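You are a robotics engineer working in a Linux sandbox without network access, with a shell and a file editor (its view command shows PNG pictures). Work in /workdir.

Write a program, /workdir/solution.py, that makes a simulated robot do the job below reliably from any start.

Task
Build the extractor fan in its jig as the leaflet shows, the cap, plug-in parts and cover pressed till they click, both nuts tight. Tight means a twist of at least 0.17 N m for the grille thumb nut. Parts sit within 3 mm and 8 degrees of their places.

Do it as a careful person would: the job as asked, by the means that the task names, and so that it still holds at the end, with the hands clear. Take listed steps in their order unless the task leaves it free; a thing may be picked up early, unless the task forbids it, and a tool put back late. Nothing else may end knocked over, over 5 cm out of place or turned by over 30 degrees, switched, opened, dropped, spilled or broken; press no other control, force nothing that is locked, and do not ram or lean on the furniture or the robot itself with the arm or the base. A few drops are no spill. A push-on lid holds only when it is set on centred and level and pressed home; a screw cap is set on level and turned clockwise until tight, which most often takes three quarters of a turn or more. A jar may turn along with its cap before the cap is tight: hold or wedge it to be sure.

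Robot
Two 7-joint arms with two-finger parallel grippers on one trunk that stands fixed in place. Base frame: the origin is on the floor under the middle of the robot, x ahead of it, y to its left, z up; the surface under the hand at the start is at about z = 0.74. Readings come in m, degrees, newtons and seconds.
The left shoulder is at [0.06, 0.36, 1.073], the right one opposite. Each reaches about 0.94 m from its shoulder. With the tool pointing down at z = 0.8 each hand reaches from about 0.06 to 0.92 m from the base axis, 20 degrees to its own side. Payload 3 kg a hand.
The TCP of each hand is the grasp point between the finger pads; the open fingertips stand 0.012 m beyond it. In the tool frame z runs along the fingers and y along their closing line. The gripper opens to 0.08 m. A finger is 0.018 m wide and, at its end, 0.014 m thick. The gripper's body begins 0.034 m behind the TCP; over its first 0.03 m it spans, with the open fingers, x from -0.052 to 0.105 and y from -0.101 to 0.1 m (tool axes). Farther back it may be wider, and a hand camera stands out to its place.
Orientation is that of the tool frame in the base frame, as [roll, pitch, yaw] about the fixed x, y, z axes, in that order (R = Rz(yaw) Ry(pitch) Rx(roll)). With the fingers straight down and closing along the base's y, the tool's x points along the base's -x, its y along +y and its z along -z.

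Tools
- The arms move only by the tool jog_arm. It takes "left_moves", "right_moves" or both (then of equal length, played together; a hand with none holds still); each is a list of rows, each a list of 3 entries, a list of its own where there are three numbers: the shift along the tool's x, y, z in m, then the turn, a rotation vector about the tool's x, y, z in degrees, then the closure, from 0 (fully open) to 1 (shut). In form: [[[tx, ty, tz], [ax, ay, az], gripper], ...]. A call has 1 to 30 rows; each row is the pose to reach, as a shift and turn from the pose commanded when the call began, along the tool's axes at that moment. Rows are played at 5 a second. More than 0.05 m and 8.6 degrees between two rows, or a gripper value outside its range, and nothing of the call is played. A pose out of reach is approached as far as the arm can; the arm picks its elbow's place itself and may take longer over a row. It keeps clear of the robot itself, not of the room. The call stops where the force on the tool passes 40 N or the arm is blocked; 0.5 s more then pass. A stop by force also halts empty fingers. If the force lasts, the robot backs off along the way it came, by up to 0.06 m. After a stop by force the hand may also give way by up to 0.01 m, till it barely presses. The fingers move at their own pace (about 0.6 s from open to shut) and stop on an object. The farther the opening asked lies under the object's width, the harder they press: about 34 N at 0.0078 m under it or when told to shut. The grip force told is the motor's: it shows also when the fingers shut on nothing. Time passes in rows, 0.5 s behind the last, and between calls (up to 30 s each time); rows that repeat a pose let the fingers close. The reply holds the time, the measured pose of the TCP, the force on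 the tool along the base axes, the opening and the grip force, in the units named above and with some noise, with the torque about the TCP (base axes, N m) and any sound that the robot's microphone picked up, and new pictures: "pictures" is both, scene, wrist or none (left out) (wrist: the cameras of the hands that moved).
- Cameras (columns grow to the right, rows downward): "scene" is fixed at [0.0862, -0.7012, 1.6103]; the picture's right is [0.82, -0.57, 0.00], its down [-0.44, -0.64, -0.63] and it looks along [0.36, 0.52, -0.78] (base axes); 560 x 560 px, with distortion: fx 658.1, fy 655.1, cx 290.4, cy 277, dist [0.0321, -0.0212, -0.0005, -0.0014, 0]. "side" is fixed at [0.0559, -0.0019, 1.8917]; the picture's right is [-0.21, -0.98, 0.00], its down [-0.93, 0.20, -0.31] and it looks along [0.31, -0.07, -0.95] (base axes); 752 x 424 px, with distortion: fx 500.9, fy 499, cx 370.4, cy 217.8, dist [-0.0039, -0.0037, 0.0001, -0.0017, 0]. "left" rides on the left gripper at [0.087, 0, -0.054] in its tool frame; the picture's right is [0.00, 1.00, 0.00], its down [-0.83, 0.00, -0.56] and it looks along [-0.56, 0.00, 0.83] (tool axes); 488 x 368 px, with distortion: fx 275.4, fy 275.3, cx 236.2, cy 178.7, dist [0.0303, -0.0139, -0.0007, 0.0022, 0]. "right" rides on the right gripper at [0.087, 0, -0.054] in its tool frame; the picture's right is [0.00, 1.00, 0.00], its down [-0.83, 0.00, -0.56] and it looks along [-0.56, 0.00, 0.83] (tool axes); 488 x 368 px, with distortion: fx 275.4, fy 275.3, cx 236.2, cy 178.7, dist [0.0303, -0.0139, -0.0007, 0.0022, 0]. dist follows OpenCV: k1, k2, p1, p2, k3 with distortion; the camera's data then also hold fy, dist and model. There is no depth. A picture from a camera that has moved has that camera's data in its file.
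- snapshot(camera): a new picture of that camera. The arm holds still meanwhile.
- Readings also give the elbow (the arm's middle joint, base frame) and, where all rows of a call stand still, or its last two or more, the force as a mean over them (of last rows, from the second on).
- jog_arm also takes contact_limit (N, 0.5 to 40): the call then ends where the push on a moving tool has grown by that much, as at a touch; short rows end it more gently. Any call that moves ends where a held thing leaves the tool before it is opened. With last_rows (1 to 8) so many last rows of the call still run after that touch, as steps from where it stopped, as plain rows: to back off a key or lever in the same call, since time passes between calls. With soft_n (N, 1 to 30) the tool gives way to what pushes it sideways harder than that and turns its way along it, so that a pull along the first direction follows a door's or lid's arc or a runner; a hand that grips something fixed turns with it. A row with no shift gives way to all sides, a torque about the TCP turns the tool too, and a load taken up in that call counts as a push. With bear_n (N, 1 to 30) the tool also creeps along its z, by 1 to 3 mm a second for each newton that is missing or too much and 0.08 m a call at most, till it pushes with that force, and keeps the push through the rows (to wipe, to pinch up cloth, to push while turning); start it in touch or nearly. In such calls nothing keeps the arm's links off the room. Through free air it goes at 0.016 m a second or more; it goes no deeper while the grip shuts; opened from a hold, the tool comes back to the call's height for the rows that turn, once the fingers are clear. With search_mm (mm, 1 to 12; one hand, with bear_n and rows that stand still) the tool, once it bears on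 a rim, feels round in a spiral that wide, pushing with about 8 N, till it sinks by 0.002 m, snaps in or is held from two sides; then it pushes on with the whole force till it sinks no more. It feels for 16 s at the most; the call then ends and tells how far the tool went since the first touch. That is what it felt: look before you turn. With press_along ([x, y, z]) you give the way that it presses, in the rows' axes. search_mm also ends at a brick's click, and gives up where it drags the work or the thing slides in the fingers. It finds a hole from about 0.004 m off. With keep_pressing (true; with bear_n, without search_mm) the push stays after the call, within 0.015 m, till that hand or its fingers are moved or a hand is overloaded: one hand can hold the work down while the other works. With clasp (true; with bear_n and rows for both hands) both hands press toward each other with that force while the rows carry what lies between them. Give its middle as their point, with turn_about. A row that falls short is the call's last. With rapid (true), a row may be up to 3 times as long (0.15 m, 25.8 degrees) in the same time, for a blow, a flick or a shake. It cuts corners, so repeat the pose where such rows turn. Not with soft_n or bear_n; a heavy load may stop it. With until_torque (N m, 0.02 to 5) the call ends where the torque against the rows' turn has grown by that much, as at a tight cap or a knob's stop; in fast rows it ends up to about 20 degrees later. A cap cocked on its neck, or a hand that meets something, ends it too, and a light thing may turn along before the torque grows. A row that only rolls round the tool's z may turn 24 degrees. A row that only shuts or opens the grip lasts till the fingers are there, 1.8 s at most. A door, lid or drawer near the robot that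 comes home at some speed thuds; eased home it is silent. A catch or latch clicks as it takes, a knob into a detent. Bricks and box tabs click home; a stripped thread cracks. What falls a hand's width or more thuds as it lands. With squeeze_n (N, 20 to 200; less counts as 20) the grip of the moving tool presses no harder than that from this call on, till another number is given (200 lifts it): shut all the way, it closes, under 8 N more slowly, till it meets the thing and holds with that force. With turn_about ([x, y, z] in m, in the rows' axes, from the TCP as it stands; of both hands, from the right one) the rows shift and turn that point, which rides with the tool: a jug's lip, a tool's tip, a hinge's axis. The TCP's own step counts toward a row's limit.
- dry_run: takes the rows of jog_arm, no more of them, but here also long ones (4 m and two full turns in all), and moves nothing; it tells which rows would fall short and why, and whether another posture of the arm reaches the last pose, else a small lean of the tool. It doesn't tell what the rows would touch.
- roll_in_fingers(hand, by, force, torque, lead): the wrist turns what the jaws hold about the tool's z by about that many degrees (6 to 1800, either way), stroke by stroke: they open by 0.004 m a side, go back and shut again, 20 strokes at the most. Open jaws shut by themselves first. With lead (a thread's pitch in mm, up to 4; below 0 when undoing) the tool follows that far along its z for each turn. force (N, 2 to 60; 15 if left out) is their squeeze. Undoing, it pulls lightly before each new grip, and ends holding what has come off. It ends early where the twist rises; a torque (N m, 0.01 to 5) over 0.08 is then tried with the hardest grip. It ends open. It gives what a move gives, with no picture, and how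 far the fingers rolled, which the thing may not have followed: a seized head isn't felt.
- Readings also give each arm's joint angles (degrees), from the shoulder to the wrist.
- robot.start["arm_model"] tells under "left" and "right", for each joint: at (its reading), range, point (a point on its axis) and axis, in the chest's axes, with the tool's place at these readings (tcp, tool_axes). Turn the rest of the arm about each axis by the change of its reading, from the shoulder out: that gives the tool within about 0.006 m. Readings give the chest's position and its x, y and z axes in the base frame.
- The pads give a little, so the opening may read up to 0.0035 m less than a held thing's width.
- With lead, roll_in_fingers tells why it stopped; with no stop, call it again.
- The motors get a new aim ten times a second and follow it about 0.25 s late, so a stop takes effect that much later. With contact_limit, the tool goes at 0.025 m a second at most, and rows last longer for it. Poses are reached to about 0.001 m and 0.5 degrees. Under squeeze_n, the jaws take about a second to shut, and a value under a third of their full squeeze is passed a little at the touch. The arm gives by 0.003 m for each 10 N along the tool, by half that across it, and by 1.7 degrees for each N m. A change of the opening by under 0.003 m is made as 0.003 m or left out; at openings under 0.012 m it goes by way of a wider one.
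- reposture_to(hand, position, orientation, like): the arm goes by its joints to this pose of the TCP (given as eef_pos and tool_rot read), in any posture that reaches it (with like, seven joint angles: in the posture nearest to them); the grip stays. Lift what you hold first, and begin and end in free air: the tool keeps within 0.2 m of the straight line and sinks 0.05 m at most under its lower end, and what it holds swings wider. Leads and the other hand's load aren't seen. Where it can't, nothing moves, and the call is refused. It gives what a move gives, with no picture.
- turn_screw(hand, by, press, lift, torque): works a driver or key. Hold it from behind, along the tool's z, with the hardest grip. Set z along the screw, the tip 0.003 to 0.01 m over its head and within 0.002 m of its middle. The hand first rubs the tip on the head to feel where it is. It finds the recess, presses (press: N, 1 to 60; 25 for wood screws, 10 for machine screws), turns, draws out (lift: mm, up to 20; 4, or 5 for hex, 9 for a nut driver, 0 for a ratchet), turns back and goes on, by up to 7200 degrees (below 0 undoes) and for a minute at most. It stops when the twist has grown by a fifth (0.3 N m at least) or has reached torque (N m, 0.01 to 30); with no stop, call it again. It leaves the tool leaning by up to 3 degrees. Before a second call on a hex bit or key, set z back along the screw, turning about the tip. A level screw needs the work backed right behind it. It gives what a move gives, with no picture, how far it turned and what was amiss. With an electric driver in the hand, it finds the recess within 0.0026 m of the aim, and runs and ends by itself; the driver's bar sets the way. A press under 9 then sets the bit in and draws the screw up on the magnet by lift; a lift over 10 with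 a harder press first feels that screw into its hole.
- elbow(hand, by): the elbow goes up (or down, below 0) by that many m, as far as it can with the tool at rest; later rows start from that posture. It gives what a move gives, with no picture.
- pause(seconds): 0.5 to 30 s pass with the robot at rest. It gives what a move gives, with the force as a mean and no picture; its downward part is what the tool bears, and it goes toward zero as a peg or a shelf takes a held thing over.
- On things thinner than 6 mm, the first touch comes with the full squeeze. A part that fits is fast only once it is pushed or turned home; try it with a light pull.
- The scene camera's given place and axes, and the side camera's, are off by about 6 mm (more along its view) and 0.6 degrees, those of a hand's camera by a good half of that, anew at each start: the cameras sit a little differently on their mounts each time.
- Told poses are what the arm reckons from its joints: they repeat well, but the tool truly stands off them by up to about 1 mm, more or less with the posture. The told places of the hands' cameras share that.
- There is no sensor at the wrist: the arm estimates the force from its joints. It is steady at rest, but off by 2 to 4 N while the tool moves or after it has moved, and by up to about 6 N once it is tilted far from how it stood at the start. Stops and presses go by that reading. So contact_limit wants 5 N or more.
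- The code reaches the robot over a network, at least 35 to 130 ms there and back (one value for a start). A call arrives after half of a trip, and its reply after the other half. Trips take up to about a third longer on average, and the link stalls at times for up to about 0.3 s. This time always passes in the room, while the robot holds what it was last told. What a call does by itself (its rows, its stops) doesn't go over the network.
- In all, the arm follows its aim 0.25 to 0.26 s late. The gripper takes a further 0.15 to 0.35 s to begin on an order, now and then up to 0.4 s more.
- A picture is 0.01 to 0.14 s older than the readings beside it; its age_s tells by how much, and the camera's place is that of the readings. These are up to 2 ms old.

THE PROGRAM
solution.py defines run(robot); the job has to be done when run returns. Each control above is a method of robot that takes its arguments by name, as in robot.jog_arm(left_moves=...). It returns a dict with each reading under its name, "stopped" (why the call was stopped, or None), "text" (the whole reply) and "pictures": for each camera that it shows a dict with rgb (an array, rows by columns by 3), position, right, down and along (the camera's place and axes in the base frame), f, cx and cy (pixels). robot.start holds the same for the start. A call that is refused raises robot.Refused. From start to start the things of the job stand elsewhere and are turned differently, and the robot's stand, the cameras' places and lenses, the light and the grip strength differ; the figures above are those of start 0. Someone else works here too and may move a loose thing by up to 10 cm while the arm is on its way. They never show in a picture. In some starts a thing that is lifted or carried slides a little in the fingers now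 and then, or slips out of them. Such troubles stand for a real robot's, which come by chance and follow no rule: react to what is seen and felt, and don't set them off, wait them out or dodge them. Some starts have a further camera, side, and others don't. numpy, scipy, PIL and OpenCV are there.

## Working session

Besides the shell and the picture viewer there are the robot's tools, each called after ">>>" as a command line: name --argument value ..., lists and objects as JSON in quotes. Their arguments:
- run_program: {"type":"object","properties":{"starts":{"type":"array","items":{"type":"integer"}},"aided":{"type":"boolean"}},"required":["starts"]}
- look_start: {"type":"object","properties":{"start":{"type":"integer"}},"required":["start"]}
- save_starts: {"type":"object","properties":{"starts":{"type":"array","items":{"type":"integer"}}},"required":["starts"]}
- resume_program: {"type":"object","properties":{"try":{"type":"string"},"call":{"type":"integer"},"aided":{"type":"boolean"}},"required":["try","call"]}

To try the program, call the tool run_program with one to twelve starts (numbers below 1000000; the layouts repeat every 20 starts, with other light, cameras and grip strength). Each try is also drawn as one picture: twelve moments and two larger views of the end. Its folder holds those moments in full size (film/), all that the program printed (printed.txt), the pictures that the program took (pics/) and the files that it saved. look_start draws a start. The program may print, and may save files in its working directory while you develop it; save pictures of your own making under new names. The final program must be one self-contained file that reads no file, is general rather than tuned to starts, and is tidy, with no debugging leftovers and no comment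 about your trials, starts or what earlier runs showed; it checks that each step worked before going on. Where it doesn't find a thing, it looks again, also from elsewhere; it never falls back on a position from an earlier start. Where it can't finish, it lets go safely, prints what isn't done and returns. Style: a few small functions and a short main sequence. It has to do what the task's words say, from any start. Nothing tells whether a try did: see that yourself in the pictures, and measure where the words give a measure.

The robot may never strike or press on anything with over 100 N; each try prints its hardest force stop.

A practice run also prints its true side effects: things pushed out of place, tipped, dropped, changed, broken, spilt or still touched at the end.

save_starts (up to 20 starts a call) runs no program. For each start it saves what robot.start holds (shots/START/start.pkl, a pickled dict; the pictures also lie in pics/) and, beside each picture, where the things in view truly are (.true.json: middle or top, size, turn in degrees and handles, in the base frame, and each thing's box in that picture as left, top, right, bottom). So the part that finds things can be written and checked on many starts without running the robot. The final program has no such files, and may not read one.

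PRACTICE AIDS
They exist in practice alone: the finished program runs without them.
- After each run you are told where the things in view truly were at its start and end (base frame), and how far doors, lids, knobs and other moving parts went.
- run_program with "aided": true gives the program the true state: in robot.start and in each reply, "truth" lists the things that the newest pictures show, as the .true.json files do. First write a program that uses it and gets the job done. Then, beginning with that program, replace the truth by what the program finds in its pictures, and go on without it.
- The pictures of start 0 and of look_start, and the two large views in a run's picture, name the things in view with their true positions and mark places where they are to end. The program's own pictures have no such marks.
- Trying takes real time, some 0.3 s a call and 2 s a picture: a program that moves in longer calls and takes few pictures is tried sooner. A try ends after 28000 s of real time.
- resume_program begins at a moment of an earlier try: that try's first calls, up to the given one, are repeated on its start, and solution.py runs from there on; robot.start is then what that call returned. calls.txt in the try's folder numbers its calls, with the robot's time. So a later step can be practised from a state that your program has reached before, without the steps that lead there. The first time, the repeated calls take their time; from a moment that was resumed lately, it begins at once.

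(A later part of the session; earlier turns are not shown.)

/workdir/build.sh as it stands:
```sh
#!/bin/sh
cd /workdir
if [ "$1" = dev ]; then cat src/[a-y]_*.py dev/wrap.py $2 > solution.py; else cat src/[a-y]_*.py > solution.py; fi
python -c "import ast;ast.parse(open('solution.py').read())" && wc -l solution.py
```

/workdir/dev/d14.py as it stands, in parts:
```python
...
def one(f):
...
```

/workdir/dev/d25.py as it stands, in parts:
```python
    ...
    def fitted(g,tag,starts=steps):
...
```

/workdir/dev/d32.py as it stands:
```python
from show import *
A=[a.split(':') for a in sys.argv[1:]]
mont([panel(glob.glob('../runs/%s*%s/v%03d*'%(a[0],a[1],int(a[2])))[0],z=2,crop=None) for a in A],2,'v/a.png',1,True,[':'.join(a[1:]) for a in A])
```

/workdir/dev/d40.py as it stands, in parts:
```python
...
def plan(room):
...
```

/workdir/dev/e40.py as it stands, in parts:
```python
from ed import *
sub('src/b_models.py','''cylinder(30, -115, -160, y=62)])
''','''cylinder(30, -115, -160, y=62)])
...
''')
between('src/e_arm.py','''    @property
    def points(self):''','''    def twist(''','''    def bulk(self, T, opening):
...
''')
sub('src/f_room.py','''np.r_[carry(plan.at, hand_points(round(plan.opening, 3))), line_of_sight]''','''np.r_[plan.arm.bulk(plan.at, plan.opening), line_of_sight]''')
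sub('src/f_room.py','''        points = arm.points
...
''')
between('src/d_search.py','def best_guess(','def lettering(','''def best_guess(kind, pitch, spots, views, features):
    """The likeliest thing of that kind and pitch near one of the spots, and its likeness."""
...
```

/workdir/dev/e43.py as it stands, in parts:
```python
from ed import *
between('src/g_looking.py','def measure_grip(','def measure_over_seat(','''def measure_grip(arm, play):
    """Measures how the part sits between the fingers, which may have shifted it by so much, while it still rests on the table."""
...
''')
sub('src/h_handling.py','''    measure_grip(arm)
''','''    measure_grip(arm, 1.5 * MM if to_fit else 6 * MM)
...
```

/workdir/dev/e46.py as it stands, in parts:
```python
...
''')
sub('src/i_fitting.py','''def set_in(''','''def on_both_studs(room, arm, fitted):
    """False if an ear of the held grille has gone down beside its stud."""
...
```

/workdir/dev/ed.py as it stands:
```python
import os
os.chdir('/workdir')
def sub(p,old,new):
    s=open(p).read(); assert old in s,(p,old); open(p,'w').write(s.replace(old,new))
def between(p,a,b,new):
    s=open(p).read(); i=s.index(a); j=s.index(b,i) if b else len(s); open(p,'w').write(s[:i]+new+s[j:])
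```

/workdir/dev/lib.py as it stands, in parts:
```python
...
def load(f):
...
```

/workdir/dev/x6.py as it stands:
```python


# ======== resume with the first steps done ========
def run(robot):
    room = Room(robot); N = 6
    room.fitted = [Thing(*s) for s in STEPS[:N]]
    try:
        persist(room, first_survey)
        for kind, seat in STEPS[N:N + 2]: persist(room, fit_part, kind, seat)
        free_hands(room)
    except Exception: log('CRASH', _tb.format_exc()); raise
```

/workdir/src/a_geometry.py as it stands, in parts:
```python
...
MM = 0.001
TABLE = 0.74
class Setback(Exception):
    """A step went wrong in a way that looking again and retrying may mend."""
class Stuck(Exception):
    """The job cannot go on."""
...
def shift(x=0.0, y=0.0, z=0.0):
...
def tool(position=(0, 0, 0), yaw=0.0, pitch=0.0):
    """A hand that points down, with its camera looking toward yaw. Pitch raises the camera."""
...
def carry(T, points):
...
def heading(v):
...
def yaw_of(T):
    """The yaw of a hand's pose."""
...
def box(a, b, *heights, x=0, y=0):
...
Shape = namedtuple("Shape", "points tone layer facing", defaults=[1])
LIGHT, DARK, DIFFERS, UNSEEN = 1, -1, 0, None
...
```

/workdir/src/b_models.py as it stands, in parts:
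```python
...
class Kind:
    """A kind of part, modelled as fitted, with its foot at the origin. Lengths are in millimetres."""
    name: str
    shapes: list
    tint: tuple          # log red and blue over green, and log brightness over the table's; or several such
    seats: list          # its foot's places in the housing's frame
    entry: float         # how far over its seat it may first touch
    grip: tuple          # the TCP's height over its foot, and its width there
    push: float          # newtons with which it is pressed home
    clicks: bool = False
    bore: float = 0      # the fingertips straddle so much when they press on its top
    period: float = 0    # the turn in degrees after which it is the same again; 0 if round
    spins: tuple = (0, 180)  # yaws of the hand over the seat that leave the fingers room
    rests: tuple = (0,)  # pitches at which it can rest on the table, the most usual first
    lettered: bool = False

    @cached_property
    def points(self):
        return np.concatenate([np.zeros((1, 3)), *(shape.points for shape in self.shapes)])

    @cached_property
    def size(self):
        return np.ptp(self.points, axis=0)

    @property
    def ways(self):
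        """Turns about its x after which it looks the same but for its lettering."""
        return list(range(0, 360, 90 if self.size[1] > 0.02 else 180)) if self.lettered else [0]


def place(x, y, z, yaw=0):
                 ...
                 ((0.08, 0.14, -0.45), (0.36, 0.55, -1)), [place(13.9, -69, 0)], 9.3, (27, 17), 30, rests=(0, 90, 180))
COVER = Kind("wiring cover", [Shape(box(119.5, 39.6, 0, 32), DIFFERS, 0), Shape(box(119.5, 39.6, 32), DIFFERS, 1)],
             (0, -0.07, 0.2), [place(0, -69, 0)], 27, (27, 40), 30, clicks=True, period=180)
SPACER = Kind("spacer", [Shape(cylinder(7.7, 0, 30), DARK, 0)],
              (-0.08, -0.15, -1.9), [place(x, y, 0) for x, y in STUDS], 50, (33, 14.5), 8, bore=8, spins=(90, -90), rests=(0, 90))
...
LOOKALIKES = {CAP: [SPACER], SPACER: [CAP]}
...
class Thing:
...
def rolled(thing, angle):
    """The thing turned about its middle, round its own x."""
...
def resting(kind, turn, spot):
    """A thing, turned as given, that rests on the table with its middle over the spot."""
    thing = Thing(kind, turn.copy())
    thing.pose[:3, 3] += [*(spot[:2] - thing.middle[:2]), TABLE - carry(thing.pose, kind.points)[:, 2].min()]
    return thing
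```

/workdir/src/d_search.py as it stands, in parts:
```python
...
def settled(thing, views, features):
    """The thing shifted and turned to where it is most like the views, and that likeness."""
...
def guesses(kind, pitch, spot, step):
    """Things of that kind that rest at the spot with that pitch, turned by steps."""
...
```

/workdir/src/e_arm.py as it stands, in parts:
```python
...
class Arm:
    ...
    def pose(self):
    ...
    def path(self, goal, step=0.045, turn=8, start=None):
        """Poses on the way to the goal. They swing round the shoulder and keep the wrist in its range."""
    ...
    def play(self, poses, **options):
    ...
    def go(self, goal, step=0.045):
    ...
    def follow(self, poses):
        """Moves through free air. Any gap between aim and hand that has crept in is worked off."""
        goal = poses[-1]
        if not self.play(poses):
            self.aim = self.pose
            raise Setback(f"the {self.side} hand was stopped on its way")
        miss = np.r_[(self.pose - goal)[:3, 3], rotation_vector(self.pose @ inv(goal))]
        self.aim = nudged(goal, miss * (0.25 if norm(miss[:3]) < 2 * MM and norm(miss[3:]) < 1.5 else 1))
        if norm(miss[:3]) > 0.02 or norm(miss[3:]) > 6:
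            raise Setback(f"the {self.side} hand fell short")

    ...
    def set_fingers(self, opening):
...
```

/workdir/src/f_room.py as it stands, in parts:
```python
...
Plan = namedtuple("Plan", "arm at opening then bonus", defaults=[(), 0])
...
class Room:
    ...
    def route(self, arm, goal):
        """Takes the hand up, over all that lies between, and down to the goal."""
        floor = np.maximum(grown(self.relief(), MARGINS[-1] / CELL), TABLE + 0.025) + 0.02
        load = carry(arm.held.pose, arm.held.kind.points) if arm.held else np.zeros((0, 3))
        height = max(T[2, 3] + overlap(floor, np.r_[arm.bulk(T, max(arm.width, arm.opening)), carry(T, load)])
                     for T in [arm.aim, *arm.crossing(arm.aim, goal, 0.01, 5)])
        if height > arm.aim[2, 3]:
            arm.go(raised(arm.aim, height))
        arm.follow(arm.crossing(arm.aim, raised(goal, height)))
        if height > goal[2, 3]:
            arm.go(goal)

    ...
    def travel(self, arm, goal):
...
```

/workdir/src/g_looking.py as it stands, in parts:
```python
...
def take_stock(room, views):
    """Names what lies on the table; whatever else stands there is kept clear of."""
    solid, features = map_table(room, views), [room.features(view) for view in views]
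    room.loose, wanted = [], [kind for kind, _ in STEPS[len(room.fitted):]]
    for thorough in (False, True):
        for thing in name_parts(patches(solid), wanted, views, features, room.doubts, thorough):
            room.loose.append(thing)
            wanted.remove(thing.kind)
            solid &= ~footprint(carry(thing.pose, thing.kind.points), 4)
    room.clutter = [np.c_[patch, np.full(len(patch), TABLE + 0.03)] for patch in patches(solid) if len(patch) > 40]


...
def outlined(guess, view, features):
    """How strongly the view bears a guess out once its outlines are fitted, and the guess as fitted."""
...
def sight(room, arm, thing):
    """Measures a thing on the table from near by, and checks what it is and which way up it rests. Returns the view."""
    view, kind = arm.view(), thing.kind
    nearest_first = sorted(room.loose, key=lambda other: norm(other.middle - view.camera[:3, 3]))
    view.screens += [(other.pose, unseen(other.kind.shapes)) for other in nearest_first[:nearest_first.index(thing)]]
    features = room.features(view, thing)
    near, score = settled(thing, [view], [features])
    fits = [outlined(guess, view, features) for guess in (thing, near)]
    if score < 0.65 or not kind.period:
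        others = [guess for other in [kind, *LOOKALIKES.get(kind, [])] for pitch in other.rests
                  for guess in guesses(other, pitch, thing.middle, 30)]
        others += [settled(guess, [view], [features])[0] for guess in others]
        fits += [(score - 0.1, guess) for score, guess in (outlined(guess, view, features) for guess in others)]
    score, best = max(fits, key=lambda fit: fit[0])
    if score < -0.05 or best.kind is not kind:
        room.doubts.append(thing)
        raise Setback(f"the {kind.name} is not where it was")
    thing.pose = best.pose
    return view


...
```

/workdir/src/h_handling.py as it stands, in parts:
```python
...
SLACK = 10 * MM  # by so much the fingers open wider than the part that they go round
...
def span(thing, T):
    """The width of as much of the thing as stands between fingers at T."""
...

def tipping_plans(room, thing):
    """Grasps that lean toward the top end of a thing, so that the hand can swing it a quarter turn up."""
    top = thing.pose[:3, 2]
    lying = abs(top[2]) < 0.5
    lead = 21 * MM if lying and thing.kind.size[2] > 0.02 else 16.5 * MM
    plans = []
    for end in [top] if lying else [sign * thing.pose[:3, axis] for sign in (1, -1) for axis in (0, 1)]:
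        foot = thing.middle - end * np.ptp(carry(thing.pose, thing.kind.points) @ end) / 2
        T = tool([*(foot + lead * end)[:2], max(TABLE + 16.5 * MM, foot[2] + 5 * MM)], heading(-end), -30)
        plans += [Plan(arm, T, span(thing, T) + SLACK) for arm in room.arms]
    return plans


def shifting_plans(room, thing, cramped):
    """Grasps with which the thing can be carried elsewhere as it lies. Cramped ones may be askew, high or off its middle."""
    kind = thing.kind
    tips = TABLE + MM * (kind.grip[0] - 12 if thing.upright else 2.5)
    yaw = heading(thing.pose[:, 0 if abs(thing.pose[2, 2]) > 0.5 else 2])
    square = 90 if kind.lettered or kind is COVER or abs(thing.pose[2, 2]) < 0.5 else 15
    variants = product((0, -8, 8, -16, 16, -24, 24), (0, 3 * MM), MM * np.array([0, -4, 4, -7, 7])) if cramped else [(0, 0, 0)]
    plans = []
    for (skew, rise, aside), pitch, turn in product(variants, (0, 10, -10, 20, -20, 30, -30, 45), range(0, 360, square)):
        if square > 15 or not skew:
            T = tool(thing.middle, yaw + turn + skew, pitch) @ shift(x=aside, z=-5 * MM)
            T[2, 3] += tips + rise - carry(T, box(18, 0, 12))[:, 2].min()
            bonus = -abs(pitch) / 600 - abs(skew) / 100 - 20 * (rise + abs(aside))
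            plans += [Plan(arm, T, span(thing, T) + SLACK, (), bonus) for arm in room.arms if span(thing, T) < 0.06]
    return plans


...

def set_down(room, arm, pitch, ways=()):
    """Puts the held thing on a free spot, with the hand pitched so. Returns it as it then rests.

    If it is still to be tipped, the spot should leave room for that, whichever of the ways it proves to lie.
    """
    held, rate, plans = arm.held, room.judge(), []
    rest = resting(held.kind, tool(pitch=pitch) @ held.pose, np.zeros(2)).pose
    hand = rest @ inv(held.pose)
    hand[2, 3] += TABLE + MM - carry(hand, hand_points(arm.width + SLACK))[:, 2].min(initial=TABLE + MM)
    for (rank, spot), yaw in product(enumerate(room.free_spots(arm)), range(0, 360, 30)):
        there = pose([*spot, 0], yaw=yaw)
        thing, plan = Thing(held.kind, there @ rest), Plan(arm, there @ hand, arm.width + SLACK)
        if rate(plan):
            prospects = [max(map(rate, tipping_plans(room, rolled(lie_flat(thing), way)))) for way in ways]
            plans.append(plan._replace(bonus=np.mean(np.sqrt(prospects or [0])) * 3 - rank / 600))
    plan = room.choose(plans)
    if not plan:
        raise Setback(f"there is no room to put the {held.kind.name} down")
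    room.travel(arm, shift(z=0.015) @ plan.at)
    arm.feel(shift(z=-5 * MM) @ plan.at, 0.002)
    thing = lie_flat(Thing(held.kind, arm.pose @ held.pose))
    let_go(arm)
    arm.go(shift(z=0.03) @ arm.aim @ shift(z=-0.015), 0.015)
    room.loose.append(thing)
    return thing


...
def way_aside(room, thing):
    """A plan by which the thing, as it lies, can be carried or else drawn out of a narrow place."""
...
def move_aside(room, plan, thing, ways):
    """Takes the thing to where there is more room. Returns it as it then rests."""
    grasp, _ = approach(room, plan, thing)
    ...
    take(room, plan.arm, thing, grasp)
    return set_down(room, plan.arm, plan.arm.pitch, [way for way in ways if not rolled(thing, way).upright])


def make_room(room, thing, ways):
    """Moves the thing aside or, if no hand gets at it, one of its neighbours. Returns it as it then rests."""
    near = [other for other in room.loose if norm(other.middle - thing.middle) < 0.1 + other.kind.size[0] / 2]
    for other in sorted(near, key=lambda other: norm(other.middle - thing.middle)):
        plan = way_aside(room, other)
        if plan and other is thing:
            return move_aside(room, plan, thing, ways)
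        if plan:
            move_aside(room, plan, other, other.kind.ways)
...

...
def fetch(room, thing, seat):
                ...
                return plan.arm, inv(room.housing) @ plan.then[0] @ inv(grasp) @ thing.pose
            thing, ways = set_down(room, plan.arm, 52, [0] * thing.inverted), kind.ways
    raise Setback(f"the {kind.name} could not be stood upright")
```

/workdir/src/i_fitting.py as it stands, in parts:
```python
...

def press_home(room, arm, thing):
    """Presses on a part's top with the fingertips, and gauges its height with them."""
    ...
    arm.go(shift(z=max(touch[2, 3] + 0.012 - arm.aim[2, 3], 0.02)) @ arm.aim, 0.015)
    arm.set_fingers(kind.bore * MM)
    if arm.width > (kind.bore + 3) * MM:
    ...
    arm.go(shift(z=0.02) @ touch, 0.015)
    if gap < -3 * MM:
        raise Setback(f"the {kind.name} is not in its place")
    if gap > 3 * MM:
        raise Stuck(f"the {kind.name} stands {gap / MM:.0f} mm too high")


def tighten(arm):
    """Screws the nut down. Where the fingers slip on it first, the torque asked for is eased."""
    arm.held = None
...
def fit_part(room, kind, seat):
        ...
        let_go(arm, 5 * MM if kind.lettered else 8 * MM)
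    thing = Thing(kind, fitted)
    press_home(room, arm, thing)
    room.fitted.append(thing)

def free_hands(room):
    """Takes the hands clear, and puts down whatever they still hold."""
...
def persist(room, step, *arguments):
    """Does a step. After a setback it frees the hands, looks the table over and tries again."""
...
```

```bash
cd /workdir && cat dev/lib.py dev/d14.py; cat runs/033_start165/calls.txt | awk '$0 ~ /8[67][0-9]\.[0-9]/' | cut -c1-150 | head -20; grep -n "slipped" runs/033_start165/log.txt runs/033_start152/log.txt | cut -c1-200
```

```text
import sys,pickle,glob,types,time
for f in sorted(glob.glob('/workdir/src/[a-y]_*.py')): exec(compile(open(f).read(),f,'exec'))
from mont import mont
np.set_printoptions(precision=2,suppress=True,linewidth=220)
ARMS={s:types.SimpleNamespace(mount=np.eye(4),side=s) for s in ('left','right')}
def load(f):
    p=pickle.load(open(f,'rb')); a=ARMS[p['side']]; a.pose=shift(*p['tcp']); a.pose[:3,:3]=p['R']; a.width=p['width']
    if 'mount' in p: a.mount=p['mount']
    v=View(p,a); v.pic=p; v.name=f; return v
def draw(view,bodies,z=3,crop=None,only=None):
    im=cv2.resize((255*(view.pic['rgb']/255.)**.65).astype('u1'),None,fx=z,fy=z,interpolation=cv2.INTER_CUBIC)
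    m=outline_marks(view,bodies); at=mark_pixels(view,bodies,m); e,w=nearest_edges(view,at,m,2)
    for u,q,s in zip(at,e,w):
        cv2.circle(im,tuple(int(round(c)) for c in (u+.5)*z-.5),1 if z>2 else 0,(0,255,0) if norm(u-q)<1.2 and s>.2 else (255,0,0),-1)
    if crop:
        if only is not None: at=at[m[:,0]==only]
        c=((at.min(0)+at.max(0))/2*z).astype(int); im=cv2.getRectSubPix(im,(crop,crop),(float(c[0]),float(c[1])))
    return im
NAMES={'motor':'fan motor','impeller':'fan impeller','spacer':'grille spacer','grille':'fan grille','thumb nut':'grille thumb nut'}
def tname(k): return NAMES.get(k.name,k.name)
def truths(V):
    T={}
    for v in V:
        for t in v.pic['truth']: T[(t['name'],tuple(np.round(t['centre'],2)))]=t
    return list(T.values())
from show import *
import multiprocessing as mp, lib
cv2.setNumThreads(1)
G=sight.__globals__
def one(f):
    v=load(f); p=v.pic; room=Room.__new__(Room); room.doubts=[]; room.table=.74; room.housing=p['housing']; room.leaflet=p['leaflet']; room.fitted=[Thing(KIND[n],T) for n,T in p['fitted']]
    a=v.arm; a.view=lambda: v
    th=Thing(KIND[p['subject'][0]],p['subject'][1].copy()); th.pose=resting(th.kind,th.pose,th.middle).pose; P0=th.pose.copy(); m0=th.middle
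    H=[]; room.loose=[t for t in (Thing(KIND[n],T) for n,T in p['loose']) if norm(t.middle-th.middle)>3e-3]+[th]
    fo=G['outlined']
    def spy(*a):
        r=fo(*a); H.append(r); return r
    G['outlined']=spy; t0=time.time()
    try: sight(room,a,th); ok=True
    except Setback: ok=False
    G['outlined']=fo
    c=[t for t in p['truth'] or [] if t['name']==tname(th.kind)]
    t=min(c,key=lambda t:norm(th.middle-t['centre'])) if c else None
    err=norm((th.middle-t['centre'])[:2])*1e3 if t else -1
    S=np.array([s for s,_ in H]); S[2:]-=.1; b=H[S.argmax()][1]
    diff=np.array([g.kind is not b.kind or g.pose[:3,2]@b.pose[:3,2]<.7 for _,g in H])
    return dict(f=f[8:26],kind=th.kind.name,ok=ok,err=err,S=S.max(),margin=S.max()-(S[diff].max() if diff.any() else -1),turn=norm(rotation_vector(th.pose@inv(P0))),up0=P0[2,2],up=th.pose[2,2],tilt=t and t['tilt'],t=time.time()-t0,bk=b.kind.name,lettered=th.kind.lettered)
if __name__=='__main__':
    fs=[f for a in sys.argv[1:] for f in sorted(glob.glob('../runs/%s*/v*sight.pkl'%a))]
    with mp.Pool(2) as p: R=p.map(one,fs)
    pickle.dump(R,open('v/sights.pkl','wb'))
    for r in R:
        wrong=r['tilt'] is not None and not r['lettered'] and r['kind']!='spacer' and abs(np.cos(np.radians(r['tilt']))-r['up'])>.5
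        if not r['ok'] or r['err']>3 or r['S']<.35 or r['turn']>15 or (r['margin']<.08 and r['kind']!='spacer') or wrong:
            print(r['f'][:3]+r['f'][9:],r['kind'][:7],'' if r['ok'] else 'NO '+r['bk'][:7],'err %.1f S %.2f m %.2f turn %.0f'%(r['err'],r['S'],r['margin'],r['turn']),'up %.0f>%.0f'%(r['up0'],r['up']),r['tilt'],'WRONG'*bool(wrong))
    print(len(R),np.mean([r['t'] for r in R]),max(r['t'] for r in R))
483 860.4 s jog_arm
484 864.6 s jog_arm
485 865.3 s jog_arm
486 869.5 s jog_arm
487 870.3 s jog_arm
488 872.2 s jog_arm
489 873.0 s jog_arm
908 1860.2 s jog_arm
909 1861.0 s jog_arm
910 1862.1 s reposture_to
911 1865.7 s jog_arm
912 1867.2 s jog_arm
913 1869.1 s jog_arm
914 1869.9 s jog_arm
915 1871.8 s jog_arm
916 1872.6 s jog_arm
917 1876.8 s jog_arm
918 1877.5 s jog_arm
runs/033_start165/log.txt:311: 443.5 SETBACK Setback the timer module slipped out of the fingers
runs/033_start165/log.txt:425: 625.3 SETBACK Setback the terminal block slipped out of the fingers
runs/033_start165/log.txt:553: 818.2 SETBACK Setback the wiring cover slipped out of the fingers
runs/033_start165/log.txt:943:1643.0 SETBACK Setback the wiring cover slipped out of the fingers
runs/033_start152/log.txt:243: 375.6 SETBACK Setback the damp sensor slipped out of the fingers
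runs/033_start152/log.txt:647: 933.2 SETBACK Setback the wiring cover slipped out of the fingers
```

```bash
cd /workdir && for d in runs/02[0-9]_start* runs/03[0-9]_start*; do [ -f $d/log.txt ] && grep -A1 "HOME" $d/log.txt | grep SETBACK | sed "s|^|$d |"; done | cut -c1-150; cat runs/03[0-3]_start*/log.txt | grep SETBACK | sed -E 's/^ *[0-9.]+ SETBACK //; s/the (motor|impeller|shaft cap|damp sensor|timer module|terminal block|capacitor|wiring cover|spacer|grille|thumb nut)/X/' | sort | uniq -c | sort -rn
```

```text
runs/026_start112  883.4 SETBACK Stuck the grille stands 2 mm too high
runs/027_start122  640.4 SETBACK Stuck the shaft cap stands far too high
runs/027_start123  461.3 SETBACK Setback the shaft cap is not in its place
runs/033_start161  317.8 SETBACK Setback the left hand was stopped on its way
     27 Setback X was not found
     21 Setback X slipped out of the fingers
     17 Setback X is not where it was
     16 Setback X would not go in
      8 Setback no hand gets at X
      1 Setback the right hand fell short
      1 Setback the left hand was stopped on its way
      1 Setback the hand met something on its way to X
      1 Setback X could not be stood upright
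```

```bash
cd /workdir && cp -r src src_033 && cd dev && cat > e50.py <<'EOF'
from ed import *
p='src/b_models.py'
between(p,'COVER = Kind(','SPACER = Kind(','''COVER = Kind("wiring cover", [Shape(box(119.5, 39.6, 0, 32), DIFFERS, 0), Shape(box(119.5, 39.6, 32), DIFFERS, 1),
                              Shape(box(119.5, 39.6, 0), DIFFERS, 1, -1), Shape(box(114.7, 34.8, 0), DARK, 2, -1)],
             ((0, -0.07, 0.2), (0.08, -0.13, -1)), [place(0, -69, 0)], 27, (27, 40), 30, clicks=True, period=180, rests=(0, 90))
''')
sub(p,'''    @property
    def middle(self):''','''    @property
    def points(self):
        return carry(self.pose, self.kind.points)

    @property
    def middle(self):''')
sub(p,'TABLE - carry(thing.pose, kind.points)[:, 2].min()','TABLE - thing.points[:, 2].min()')
for p in ('src/d_search.py','src/g_looking.py','src/h_handling.py'):
    sub(p,'carry(thing.pose, thing.kind.points)','thing.points')
sub('src/f_room.py','carry(arm.held.pose, arm.held.kind.points)','arm.held.points')

p='src/g_looking.py'
between(p,'    if score < 0.65 or not kind.period:','    score, best = max(fits','''    others = [resting(kind, rolled(near, way).pose, near.middle) for way in (90, 180, 270) if kind is COVER]
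    if score < 0.65 or not kind.period:
        others += [guess for other in [kind, *LOOKALIKES.get(kind, [])] for pitch in other.rests
                   for guess in guesses(other, pitch, thing.middle, 30)]
    others += [settled(guess, [view], [features])[0] for guess in others]
    fits += [(score - 0.1, guess) for score, guess in (outlined(guess, view, features) for guess in others)]
''')

p='src/h_handling.py'
between(p,'def tipping_plans','def shifting_plans','''def tipping_plans(room, thing):
    """Grasps that lean toward an end of a thing, its top if they can, so that the hand can swing that end a quarter turn up."""
    points, top = thing.points, thing.pose[:3, 2]
    ends = [sign * axis for axis in thing.pose[:3, :3].T for sign in (1, -1)
            if abs(axis[2]) < 0.5 and np.ptp(points @ np.cross(axis, (0, 0, 1))) < 0.06]
    plans = []
    for end in [end for end in ends if end @ top > 0.5] or ends:
        length = np.ptp(points @ end)
        lead, height = 21 * MM if end @ top > 0.5 and length > 0.02 else 16.5 * MM, max(TABLE + 16.5 * MM, thing.middle[2] + 5 * MM)
        if thing.kind is COVER:  # at a corner, where a finger finds a hold even on the open side
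            lead, height = length - 8 * MM, points[:, 2].max() - 8 * MM
        T = tool([*(thing.middle + (lead - length / 2) * end)[:2], height], heading(-end), -30)
        plans += [Plan(arm, T, span(thing, T) + SLACK) for arm in room.arms]
    return plans


''')
sub(p,'''    tips = TABLE + MM * (kind.grip[0] - 12 if thing.upright else 2.5)
''','''    tips = thing.points[:, 2].max() - kind.size[2] + MM * (kind.grip[0] - 12) if thing.upright or kind is COVER else TABLE + 2.5 * MM
''')
sub(p,'def set_down(room, arm, pitch, ways=()):','def set_down(room, arm, pitch, ways=()):')
sub(p,'''    hand = rest @ inv(held.pose)
''','''    hand, ways = rest @ inv(held.pose), [way for way in ways if not rolled(Thing(held.kind, rest), way).upright]
''')
sub(p,"plan.arm.pitch, [way for way in ways if not rolled(thing, way).upright])","plan.arm.pitch, ways)")
sub(p,"set_down(room, plan.arm, 52, [0] * thing.inverted), kind.ways","set_down(room, plan.arm, 58 if kind is COVER else 52, [0]), kind.ways")

p='src/e_arm.py'
sub(p,'''        if not self.play(poses):
            self.aim = self.pose
            raise''','''        arrived = self.play(poses)
        if "left the tool" in self.reply["text"]:  # what was just let go
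            arrived = self.play(self.path(goal))
        if not arrived:
            self.aim = self.pose
            raise''')

p='src/i_fitting.py'
between(p,'def press_home','    arm.set_fingers(kind.bore','''def press_home(room, arm, thing, yaw):
    """Presses on a part's top with the fingertips, and gauges its height with them. False if it isn't there."""
    kind = thing.kind
    touch = tool(carry(room.housing @ thing.pose, [0, 0, kind.size[2] + 12 * MM]), yaw)
    if norm((arm.aim - touch)[:2, 3]) < 0.02:
        arm.go(shift(z=max(touch[2, 3] + 0.012 - arm.aim[2, 3], 0.02)) @ arm.aim, 0.015)
    else:
        room.travel(arm, shift(z=0.02) @ touch)
''')
between(p,'    if gap < -3 * MM:','def tighten','''    if gap > 3 * MM:
        raise Stuck(f"the {kind.name} stands {gap / MM:.0f} mm too high")
    return gap > -3 * MM


''')
between(p,'    thing = Thing(kind, fitted)\n','def free_hands','''    room.fitted.append(Thing(kind, fitted))
    if not persist(room, press_home, arm, room.fitted[-1], yaw_of(arm.aim)):
        room.fitted.pop()
        raise Setback(f"the {kind.name} is not in its place")


''')
EOF
python e50.py && cd .. && ./build.sh dev && cd dev && cat > d44.py <<'EOF'
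from d14 import *
def two(f):
    p=pickle.load(open(f,'rb'))
    if p['subject'][0]=='wiring cover': return one(f)
if __name__=='__main__':
    fs=[f for a in sys.argv[1:] for f in sorted(glob.glob('../runs/%s*/v*sight.pkl'%a))]
    with mp.Pool(2) as p: R=[r for r in p.map(two,fs) if r]
    for r in R: print(r['f'][:3]+r['f'][9:],'' if r['ok'] else 'NO','err %.1f S %.2f m %.2f turn %.0f'%(r['err'],r['S'],r['margin'],r['turn']),'up %.0f>%.0f'%(r['up0'],r['up']),r['tilt'],'t %.1f'%r['t'])
EOF
OMP_NUM_THREADS=1 python d44.py 030 031 033
```

```text
1501 solution.py
030136/v063_  err 0.6 S 1.34 m 0.65 turn 0 up 1>1 0 t 0.7
030137/v057_  err 0.9 S 1.37 m 0.63 turn 0 up 1>1 0 t 0.7
030138/v056_  err 0.8 S 0.80 m 0.70 turn 0 up 1>1 0 t 0.6
030140/v074_  err 0.8 S 0.76 m 0.56 turn 0 up 1>1 0 t 0.7
030141/v059_  err 1.8 S 0.38 m 0.49 turn 7 up 1>1 0 t 2.6
030141/v060_  err 1.2 S 0.56 m 0.62 turn 0 up 1>1 0 t 0.9
030141/v062_  err 1.2 S 0.99 m 0.65 turn 6 up 1>1 0 t 0.8
030142/v074_  err 0.6 S 1.15 m 0.63 turn 0 up 1>1 0 t 0.7
030143/v071_ NO err 93.4 S -0.16 m 0.14 turn 0 up 1>1 0 t 2.2
030143/v084_  err 1.6 S 0.56 m 0.55 turn 0 up 1>1 0 t 0.7
030144/v084_  err 1.2 S 1.31 m 0.65 turn 0 up 1>1 0 t 0.7
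030145/v060_  err 0.0 S 1.19 m 0.63 turn 0 up 1>1 0 t 0.7
030146/v063_  err 1.4 S 1.24 m 0.65 turn 0 up 1>1 0 t 0.6
030147/v102_  err 1.1 S 1.03 m 0.65 turn 0 up 1>1 0 t 0.7
031148/v059_  err 1.5 S 0.63 m 0.51 turn 0 up 1>1 0 t 2.2
031148/v061_  err 0.2 S 0.89 m 0.67 turn 6 up 1>1 0 t 2.5
031150/v071_  err 0.6 S 1.08 m 0.63 turn 0 up 1>1 0 t 0.7
031151/v090_  err 0.9 S 1.26 m 0.63 turn 0 up 1>1 0 t 0.7
031153/v078_  err 0.6 S 1.29 m 0.65 turn 0 up 1>1 0 t 0.6
031154/v083_ NO err 78.8 S -0.48 m 0.04 turn 0 up 1>1 0 t 2.5
031154/v096_  err 0.6 S 1.24 m 0.65 turn 0 up 1>1 0 t 0.7
031155/v076_  err 1.2 S 0.93 m 0.54 turn 0 up 1>1 0 t 0.7
031156/v065_  err 0.5 S 1.32 m 0.65 turn 0 up 1>1 0 t 0.7
031157/v056_  err 0.4 S 1.37 m 0.65 turn 0 up 1>1 0 t 0.7
031158/v057_  err 0.3 S 1.23 m 0.64 turn 0 up 1>1 0 t 0.6
031159/v070_  err 0.6 S 1.05 m 0.55 turn 0 up 1>1 0 t 0.7
033152/v088_  err 0.6 S 1.28 m 0.65 turn 0 up 1>1 0 t 0.7
033152/v102_  err 1.0 S 1.53 m 0.29 turn 180 up 1>-1 180 t 0.7
033152/v131_  err 0.7 S 1.16 m 0.27 turn 180 up 1>-1 180 t 0.7
033152/v148_  err -1.0 S 1.13 m 0.53 turn 180 up 1>-1 None t 0.7
033152/v165_  err -1.0 S 0.87 m 0.27 turn 180 up 1>-1 None t 0.8
033152/v166_  err 0.8 S 1.17 m 1.28 turn 180 up 1>-1 180 t 3.0
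033152/v179_  err 1.1 S 1.17 m 0.59 turn 180 up 1>-1 180 t 0.7
033152/v196_  err -1.0 S 1.22 m 0.05 turn 180 up 1>-1 None t 0.7
033152/v213_  err -1.0 S 1.11 m 0.32 turn 180 up 1>-1 None t 0.7
033152/v230_  err -1.0 S 0.85 m 0.27 turn 180 up 1>-1 None t 0.8
033152/v231_  err -1.0 S 1.10 m 0.33 turn 180 up 1>-1 None t 2.9
033160/v058_  err 0.4 S 0.88 m 0.62 turn 0 up 1>1 0 t 0.7
033161/v059_  err 0.6 S 0.35 m 0.38 turn 5 up 1>1 0 t 2.5
033161/v060_  err 1.5 S 0.83 m 0.65 turn 0 up 1>1 0 t 3.6
033161/v062_  err 1.3 S 1.05 m 0.65 turn 8 up 1>1 0 t 2.6
033161/v064_  err 0.8 S 1.01 m 0.59 turn 0 up 1>1 0 t 2.6
033161/v066_  err 0.7 S 0.75 m 0.59 turn 0 up 1>1 0 t 2.6
033161/v068_  err 0.8 S 1.03 m 0.59 turn 0 up 1>1 0 t 2.6
033161/v070_  err 1.0 S 0.82 m 0.63 turn 0 up 1>1 0 t 2.8
033161/v072_  err 1.2 S 0.48 m 0.44 turn 0 up 1>1 0 t 2.8
033161/v074_  err 1.5 S 0.28 m 0.28 turn 0 up 1>1 0 t 2.7
033161/v076_  err 1.1 S 0.94 m 0.60 turn 0 up 1>1 0 t 2.7
033161/v078_  err 1.6 S 0.87 m 0.64 turn 0 up 1>1 0 t 2.6
033161/v080_  err 0.8 S 0.64 m 0.59 turn 0 up 1>1 0 t 2.6
033161/v082_  err 1.3 S 0.83 m 0.61 turn 0 up 1>1 0 t 2.6
033161/v084_  err 1.4 S 0.83 m 0.60 turn 0 up 1>1 0 t 0.7
033162/v087_  err 0.2 S 1.19 m 0.64 turn 0 up 1>1 0 t 0.6
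033163/v058_  err 0.8 S 0.91 m 0.62 turn 0 up 1>1 0 t 0.7
033164/v071_  err 0.7 S 1.23 m 0.61 turn 0 up 1>1 0 t 0.7
033165/v091_  err 0.3 S 1.24 m 0.63 turn 0 up 1>1 0 t 0.7
033165/v105_  err 0.5 S 1.04 m 0.41 turn 180 up 1>-1 180 t 0.7
033165/v122_  err -1.0 S 0.87 m 0.13 turn 180 up 1>-1 None t 0.7
033165/v139_  err -1.0 S 1.15 m 0.41 turn 180 up 1>-1 None t 0.7
033165/v156_  err 0.8 S 1.07 m 0.36 turn 180 up 1>-1 180 t 0.7
033165/v173_  err 0.6 S 1.20 m 0.59 turn 180 up 1>-1 180 t 0.7
033165/v187_  err 0.7 S 1.47 m 0.59 turn 180 up 1>-1 180 t 0.6
033165/v204_  err 1.0 S 0.90 m 0.18 turn 180 up 1>-1 180 t 0.7
033165/v221_  err -1.0 S 1.25 m 0.67 turn 180 up 1>-1 None t 0.7
033165/v238_  err 0.5 S 1.11 m 0.51 turn 180 up 1>-1 180 t 0.7
033166/v067_  err 1.4 S 1.18 m 0.54 turn 0 up 1>1 0 t 0.7
033167/v052_  err 0.3 S 0.85 m 0.64 turn 0 up 1>1 0 t 0.7
033168/v072_  err 0.5 S 1.00 m 0.63 turn 1 up 1>1 0 t 2.5
033168/v073_  err 1.0 S 1.12 m 0.63 turn 0 up 1>1 0 t 0.7
033169/v063_  err 0.6 S 1.15 m 0.67 turn 0 up 1>1 0 t 2.6
033170/v058_  err 1.0 S 1.23 m 0.65 turn 0 up 1>1 0 t 0.6
```

```bash
cd /workdir/dev && export OMP_NUM_THREADS=1 && cat > d45.py <<'EOF'
from d14 import *
fs=[glob.glob('../runs/033*%s/v%03d*'%(s,n))[0] for s,n in [(152,102),(152,131),(152,196),(152,230),(165,122),(165,204),(165,156),(165,105)]]
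for w in (1.6,2,2.4,2.8,3.2):
    COVER.shapes[3]=Shape(box(119.5-2*w,39.6-2*w,0),DARK,2,-1)
    print(w,np.array([one(f)['margin']*-one(f)['up'] for f in fs]))
EOF
python d45.py; python d32.py 033:152:196 033:165:122 033:165:204 033:152:230
```

```text
1.6 [-0.34 -0.24 -0.37  0.25 -0.37 -0.24 -0.32 -0.18]
2 [-0.04 -0.02  0.05  0.31  0.06  0.09  0.06  0.37]
2.4 [0.29 0.27 0.05 0.27 0.13 0.18 0.36 0.41]
2.8 [-0.43 -0.04 -0.16  0.24  0.13 -0.05 -0.04  0.16]
3.2 [-0.43 -0.28 -0.3   0.25 -0.31 -0.24 -0.37 -0.41]
```

View /workdir/dev/v/a.png

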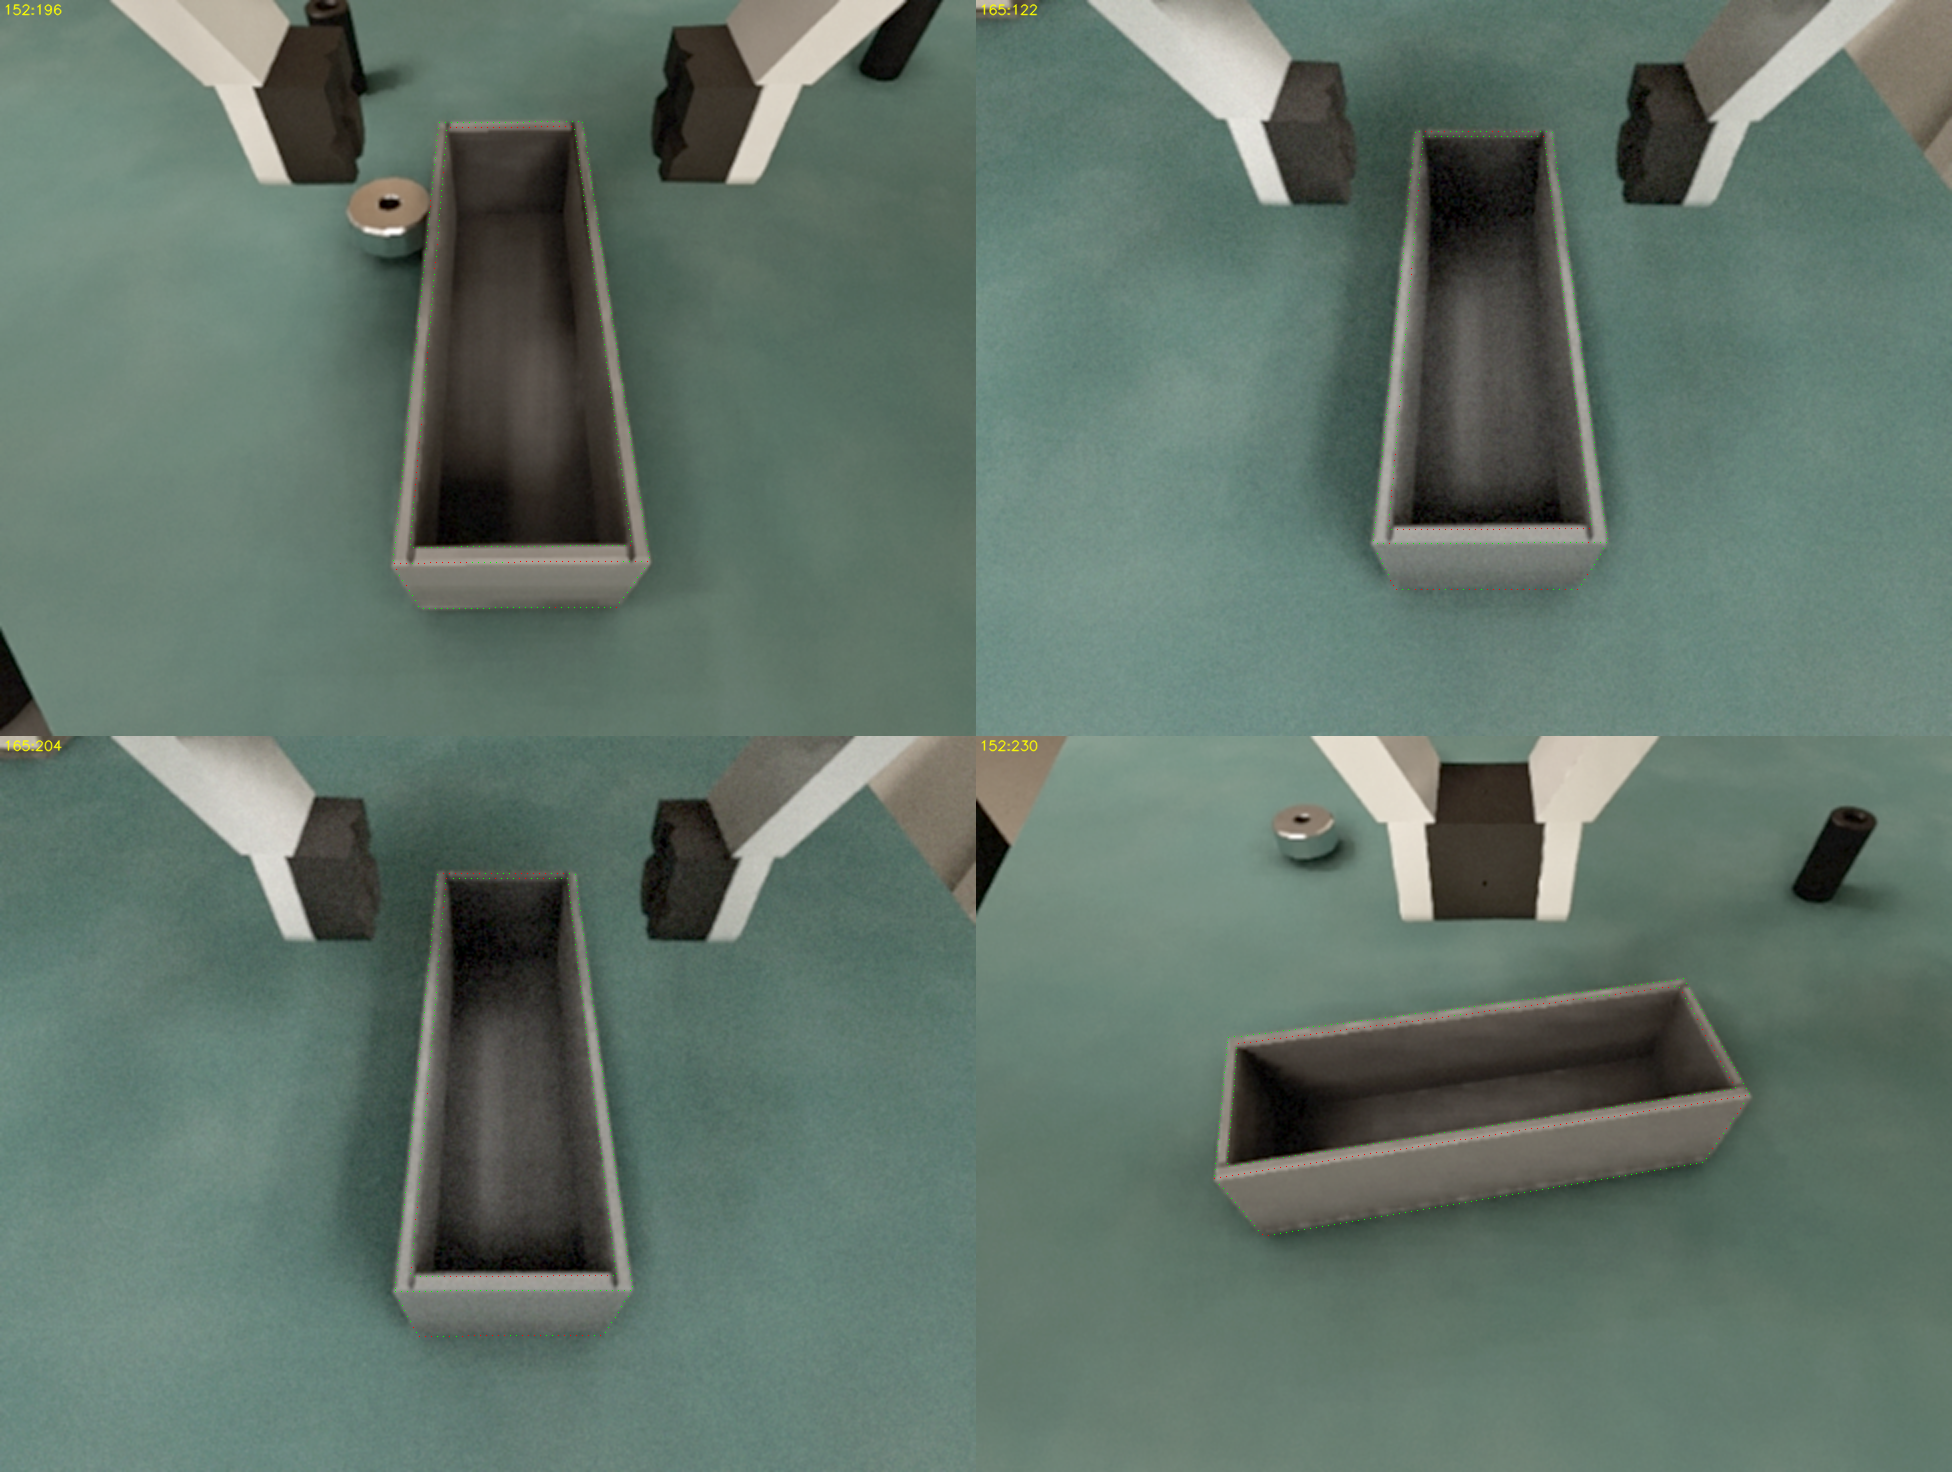

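```bash
cd /workdir/dev && export OMP_NUM_THREADS=1 && cat > d45.py <<'EOF'
from d14 import *
fs=[glob.glob('../runs/033*%s/v%03d*'%(s,n))[0] for s,n in [(152,102),(152,131),(152,196),(152,230),(165,122),(165,204),(165,156),(165,105),(165,91),(161,59),(161,74),(167,52)]]
S0=list(COVER.shapes)
for face in (1,0):
  for e,w in ((2.8,2.3),(3.2,2.3),(3.6,2.3),(3.2,2.1),(3.2,2.5)):
    COVER.shapes[:]=S0[:2+face]+[Shape(box(119.5-2*e,39.6-2*w,0),DARK,2,-1)]
    R=[one(f) for f in fs]
    print(face,e,w,np.array([r['margin']*-r['up'] for r in R]))
EOF
python d45.py
```

```text
1 2.8 2.3 [ 0.1   0.07  0.34  0.16  0.46  0.41  0.4   0.24 -0.63 -0.38 -0.28 -0.65]
1 3.2 2.3 [ 0.05 -0.07  0.11  0.2   0.17  0.32  0.23 -0.13 -0.63 -0.38 -0.28 -0.65]
1 3.6 2.3 [ 0.17 -0.05  0.15  0.23  0.13  0.12  0.13 -0.18 -0.63 -0.38 -0.28 -0.65]
1 3.2 2.1 [ 0.06 -0.07  0.05  0.14  0.16  0.31  0.22 -0.12 -0.63 -0.38 -0.28 -0.65]
1 3.2 2.5 [-0.29  0.07 -0.15  0.3   0.13  0.2   0.12 -0.08 -0.64 -0.38 -0.28 -0.65]
0 2.8 2.3 [-0.1  -0.09 -0.01  0.17  0.38  0.38  0.38  0.13 -1.08 -0.38 -0.28 -0.7 ]
0 3.2 2.3 [-0.2  -0.04 -0.19  0.2   0.24  0.28  0.3   0.03 -1.08 -0.38 -0.28 -0.71]
0 3.6 2.3 [-0.21 -0.12 -0.17  0.23  0.15  0.26  0.3   0.11 -1.08 -0.38 -0.28 -0.71]
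0 3.2 2.1 [-0.2  -0.04 -0.18  0.16  0.2   0.28  0.29  0.05 -1.07 -0.38 -0.28 -0.71]
0 3.2 2.5 [-0.46  0.09 -0.46  0.2   0.19  0.16  0.21  0.09 -1.08 -0.38 -0.28 -0.71]
```

```bash
cd /workdir/dev && export OMP_NUM_THREADS=1 && cat > d45.py <<'EOF'
from d14 import *
fs=[glob.glob('../runs/033*%s/v%03d*'%(s,n))[0] for s,N in [(152,(102,131,148,165,179,196,213,230)),(165,(105,122,139,156,173,187,204,221,238))] for n in N]
S0=list(COVER.shapes)
def go(a):
    e,w=a
    COVER.shapes[:]=S0[:3]+[Shape(box(119.5-2*e,39.6-2*w,0),DARK,2,-1)]
    M=np.array([r['margin']*-r['up'] for r in map(one,fs)])
    return e,w,M.mean().round(2),np.sort(M)[:6]
if __name__=='__main__':
    with mp.Pool(2) as p:
        for r in p.map(go,list(product((2.2,2.4,2.6,2.8),(2.2,2.3,2.4,2.5)))): print(*r)
EOF
python d45.py
```

```text
2.2 2.2 0.26 [-0.11  0.03  0.07  0.08  0.1   0.1 ]
2.2 2.3 0.28 [-0.11  0.06  0.07  0.1   0.11  0.12]
2.2 2.4 0.32 [-0.12 -0.03  0.08  0.09  0.11  0.23]
2.2 2.5 0.29 [-0.35 -0.2   0.    0.02  0.07  0.26]
2.4 2.2 0.36 [0.11 0.14 0.14 0.14 0.21 0.22]
2.4 2.3 0.37 [0.11 0.13 0.17 0.18 0.22 0.25]
2.4 2.4 0.38 [0.05 0.13 0.18 0.27 0.27 0.27]
2.4 2.5 0.33 [-0.13  0.04  0.05  0.07  0.29  0.3 ]
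2.6 2.2 0.47 [0.27 0.27 0.28 0.29 0.36 0.37]
2.6 2.3 0.48 [0.24 0.27 0.28 0.29 0.32 0.38]
2.6 2.4 0.48 [0.23 0.28 0.3  0.32 0.36 0.4 ]
2.6 2.5 0.42 [-0.01  0.15  0.33  0.34  0.36  0.37]
2.8 2.2 0.26 [0.01 0.09 0.12 0.14 0.14 0.18]
2.8 2.3 0.27 [0.07 0.08 0.1  0.12 0.15 0.16]
2.8 2.4 0.28 [0.08 0.14 0.14 0.14 0.19 0.19]
2.8 2.5 0.24 [-0.18  0.06  0.16  0.2   0.2   0.2 ]
```

```bash
cd /workdir/dev && cat > e51.py <<'EOF'
from ed import *
sub('src/b_models.py','box(114.7, 34.8, 0)','box(114.3, 35, 0)')
p='src/h_handling.py'
between(p,'def make_room','        if plan and other is thing:','''def make_room(room, thing, ways):
    """Moves the thing aside or, if no hand gets at it, a neighbour that is in the way. Returns it as it then rests."""
    near = [other for other in room.loose if norm(other.middle - thing.middle) < 0.1 + other.kind.size[0] / 2]
    cleared = copy(room)
    for other in sorted(near, key=lambda other: norm(other.middle - thing.middle)):
        cleared.loose = [left for left in cleared.loose if left is not other]
        plan = (other is thing or way_aside(cleared, thing)) and way_aside(room, other)
''')
EOF
python e51.py && cd .. && sed -i 's/N = 6/N = 7/' dev/x6.py && sed -i 's/STEPS\[N:N + 2\]/STEPS[N:N + 1]/' dev/x6.py && ./build.sh dev dev/x6.py && awk '$2>984 && $2<992' runs/033_start152/calls.txt; sed -n 553,600p runs/033_start165/log.txt | grep -E "STOCK|PART" | cut -c1-100; grep -E "STOCK" runs/033_start152/log.txt | cut -c1-50 | head -5
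```

```text
1514 solution.py
550 984.9 s jog_arm
551 985.7 s jog_arm
552 987.8 s jog_arm
553 988.6 s jog_arm
 873.0 STOCK 6 clutter [] [('grille', 0.714, 0.357, 1), ('wiring cover', 0.46, -0.269, 1), ('spacer'
 873.0 PART wiring cover
 124.4 STOCK 13 clutter [[0.65, -0.03]] [('grille'
 440.9 STOCK 10 clutter [[0.65, -0.03]] [('grille'
 988.6 STOCK 6 clutter [[0.65, -0.04]] [('grille',
1179.0 STOCK 5 clutter [[0.48, -0.54], [0.64, -0.0
1254.7 STOCK 6 clutter [[0.65, -0.03]] [('grille',
```

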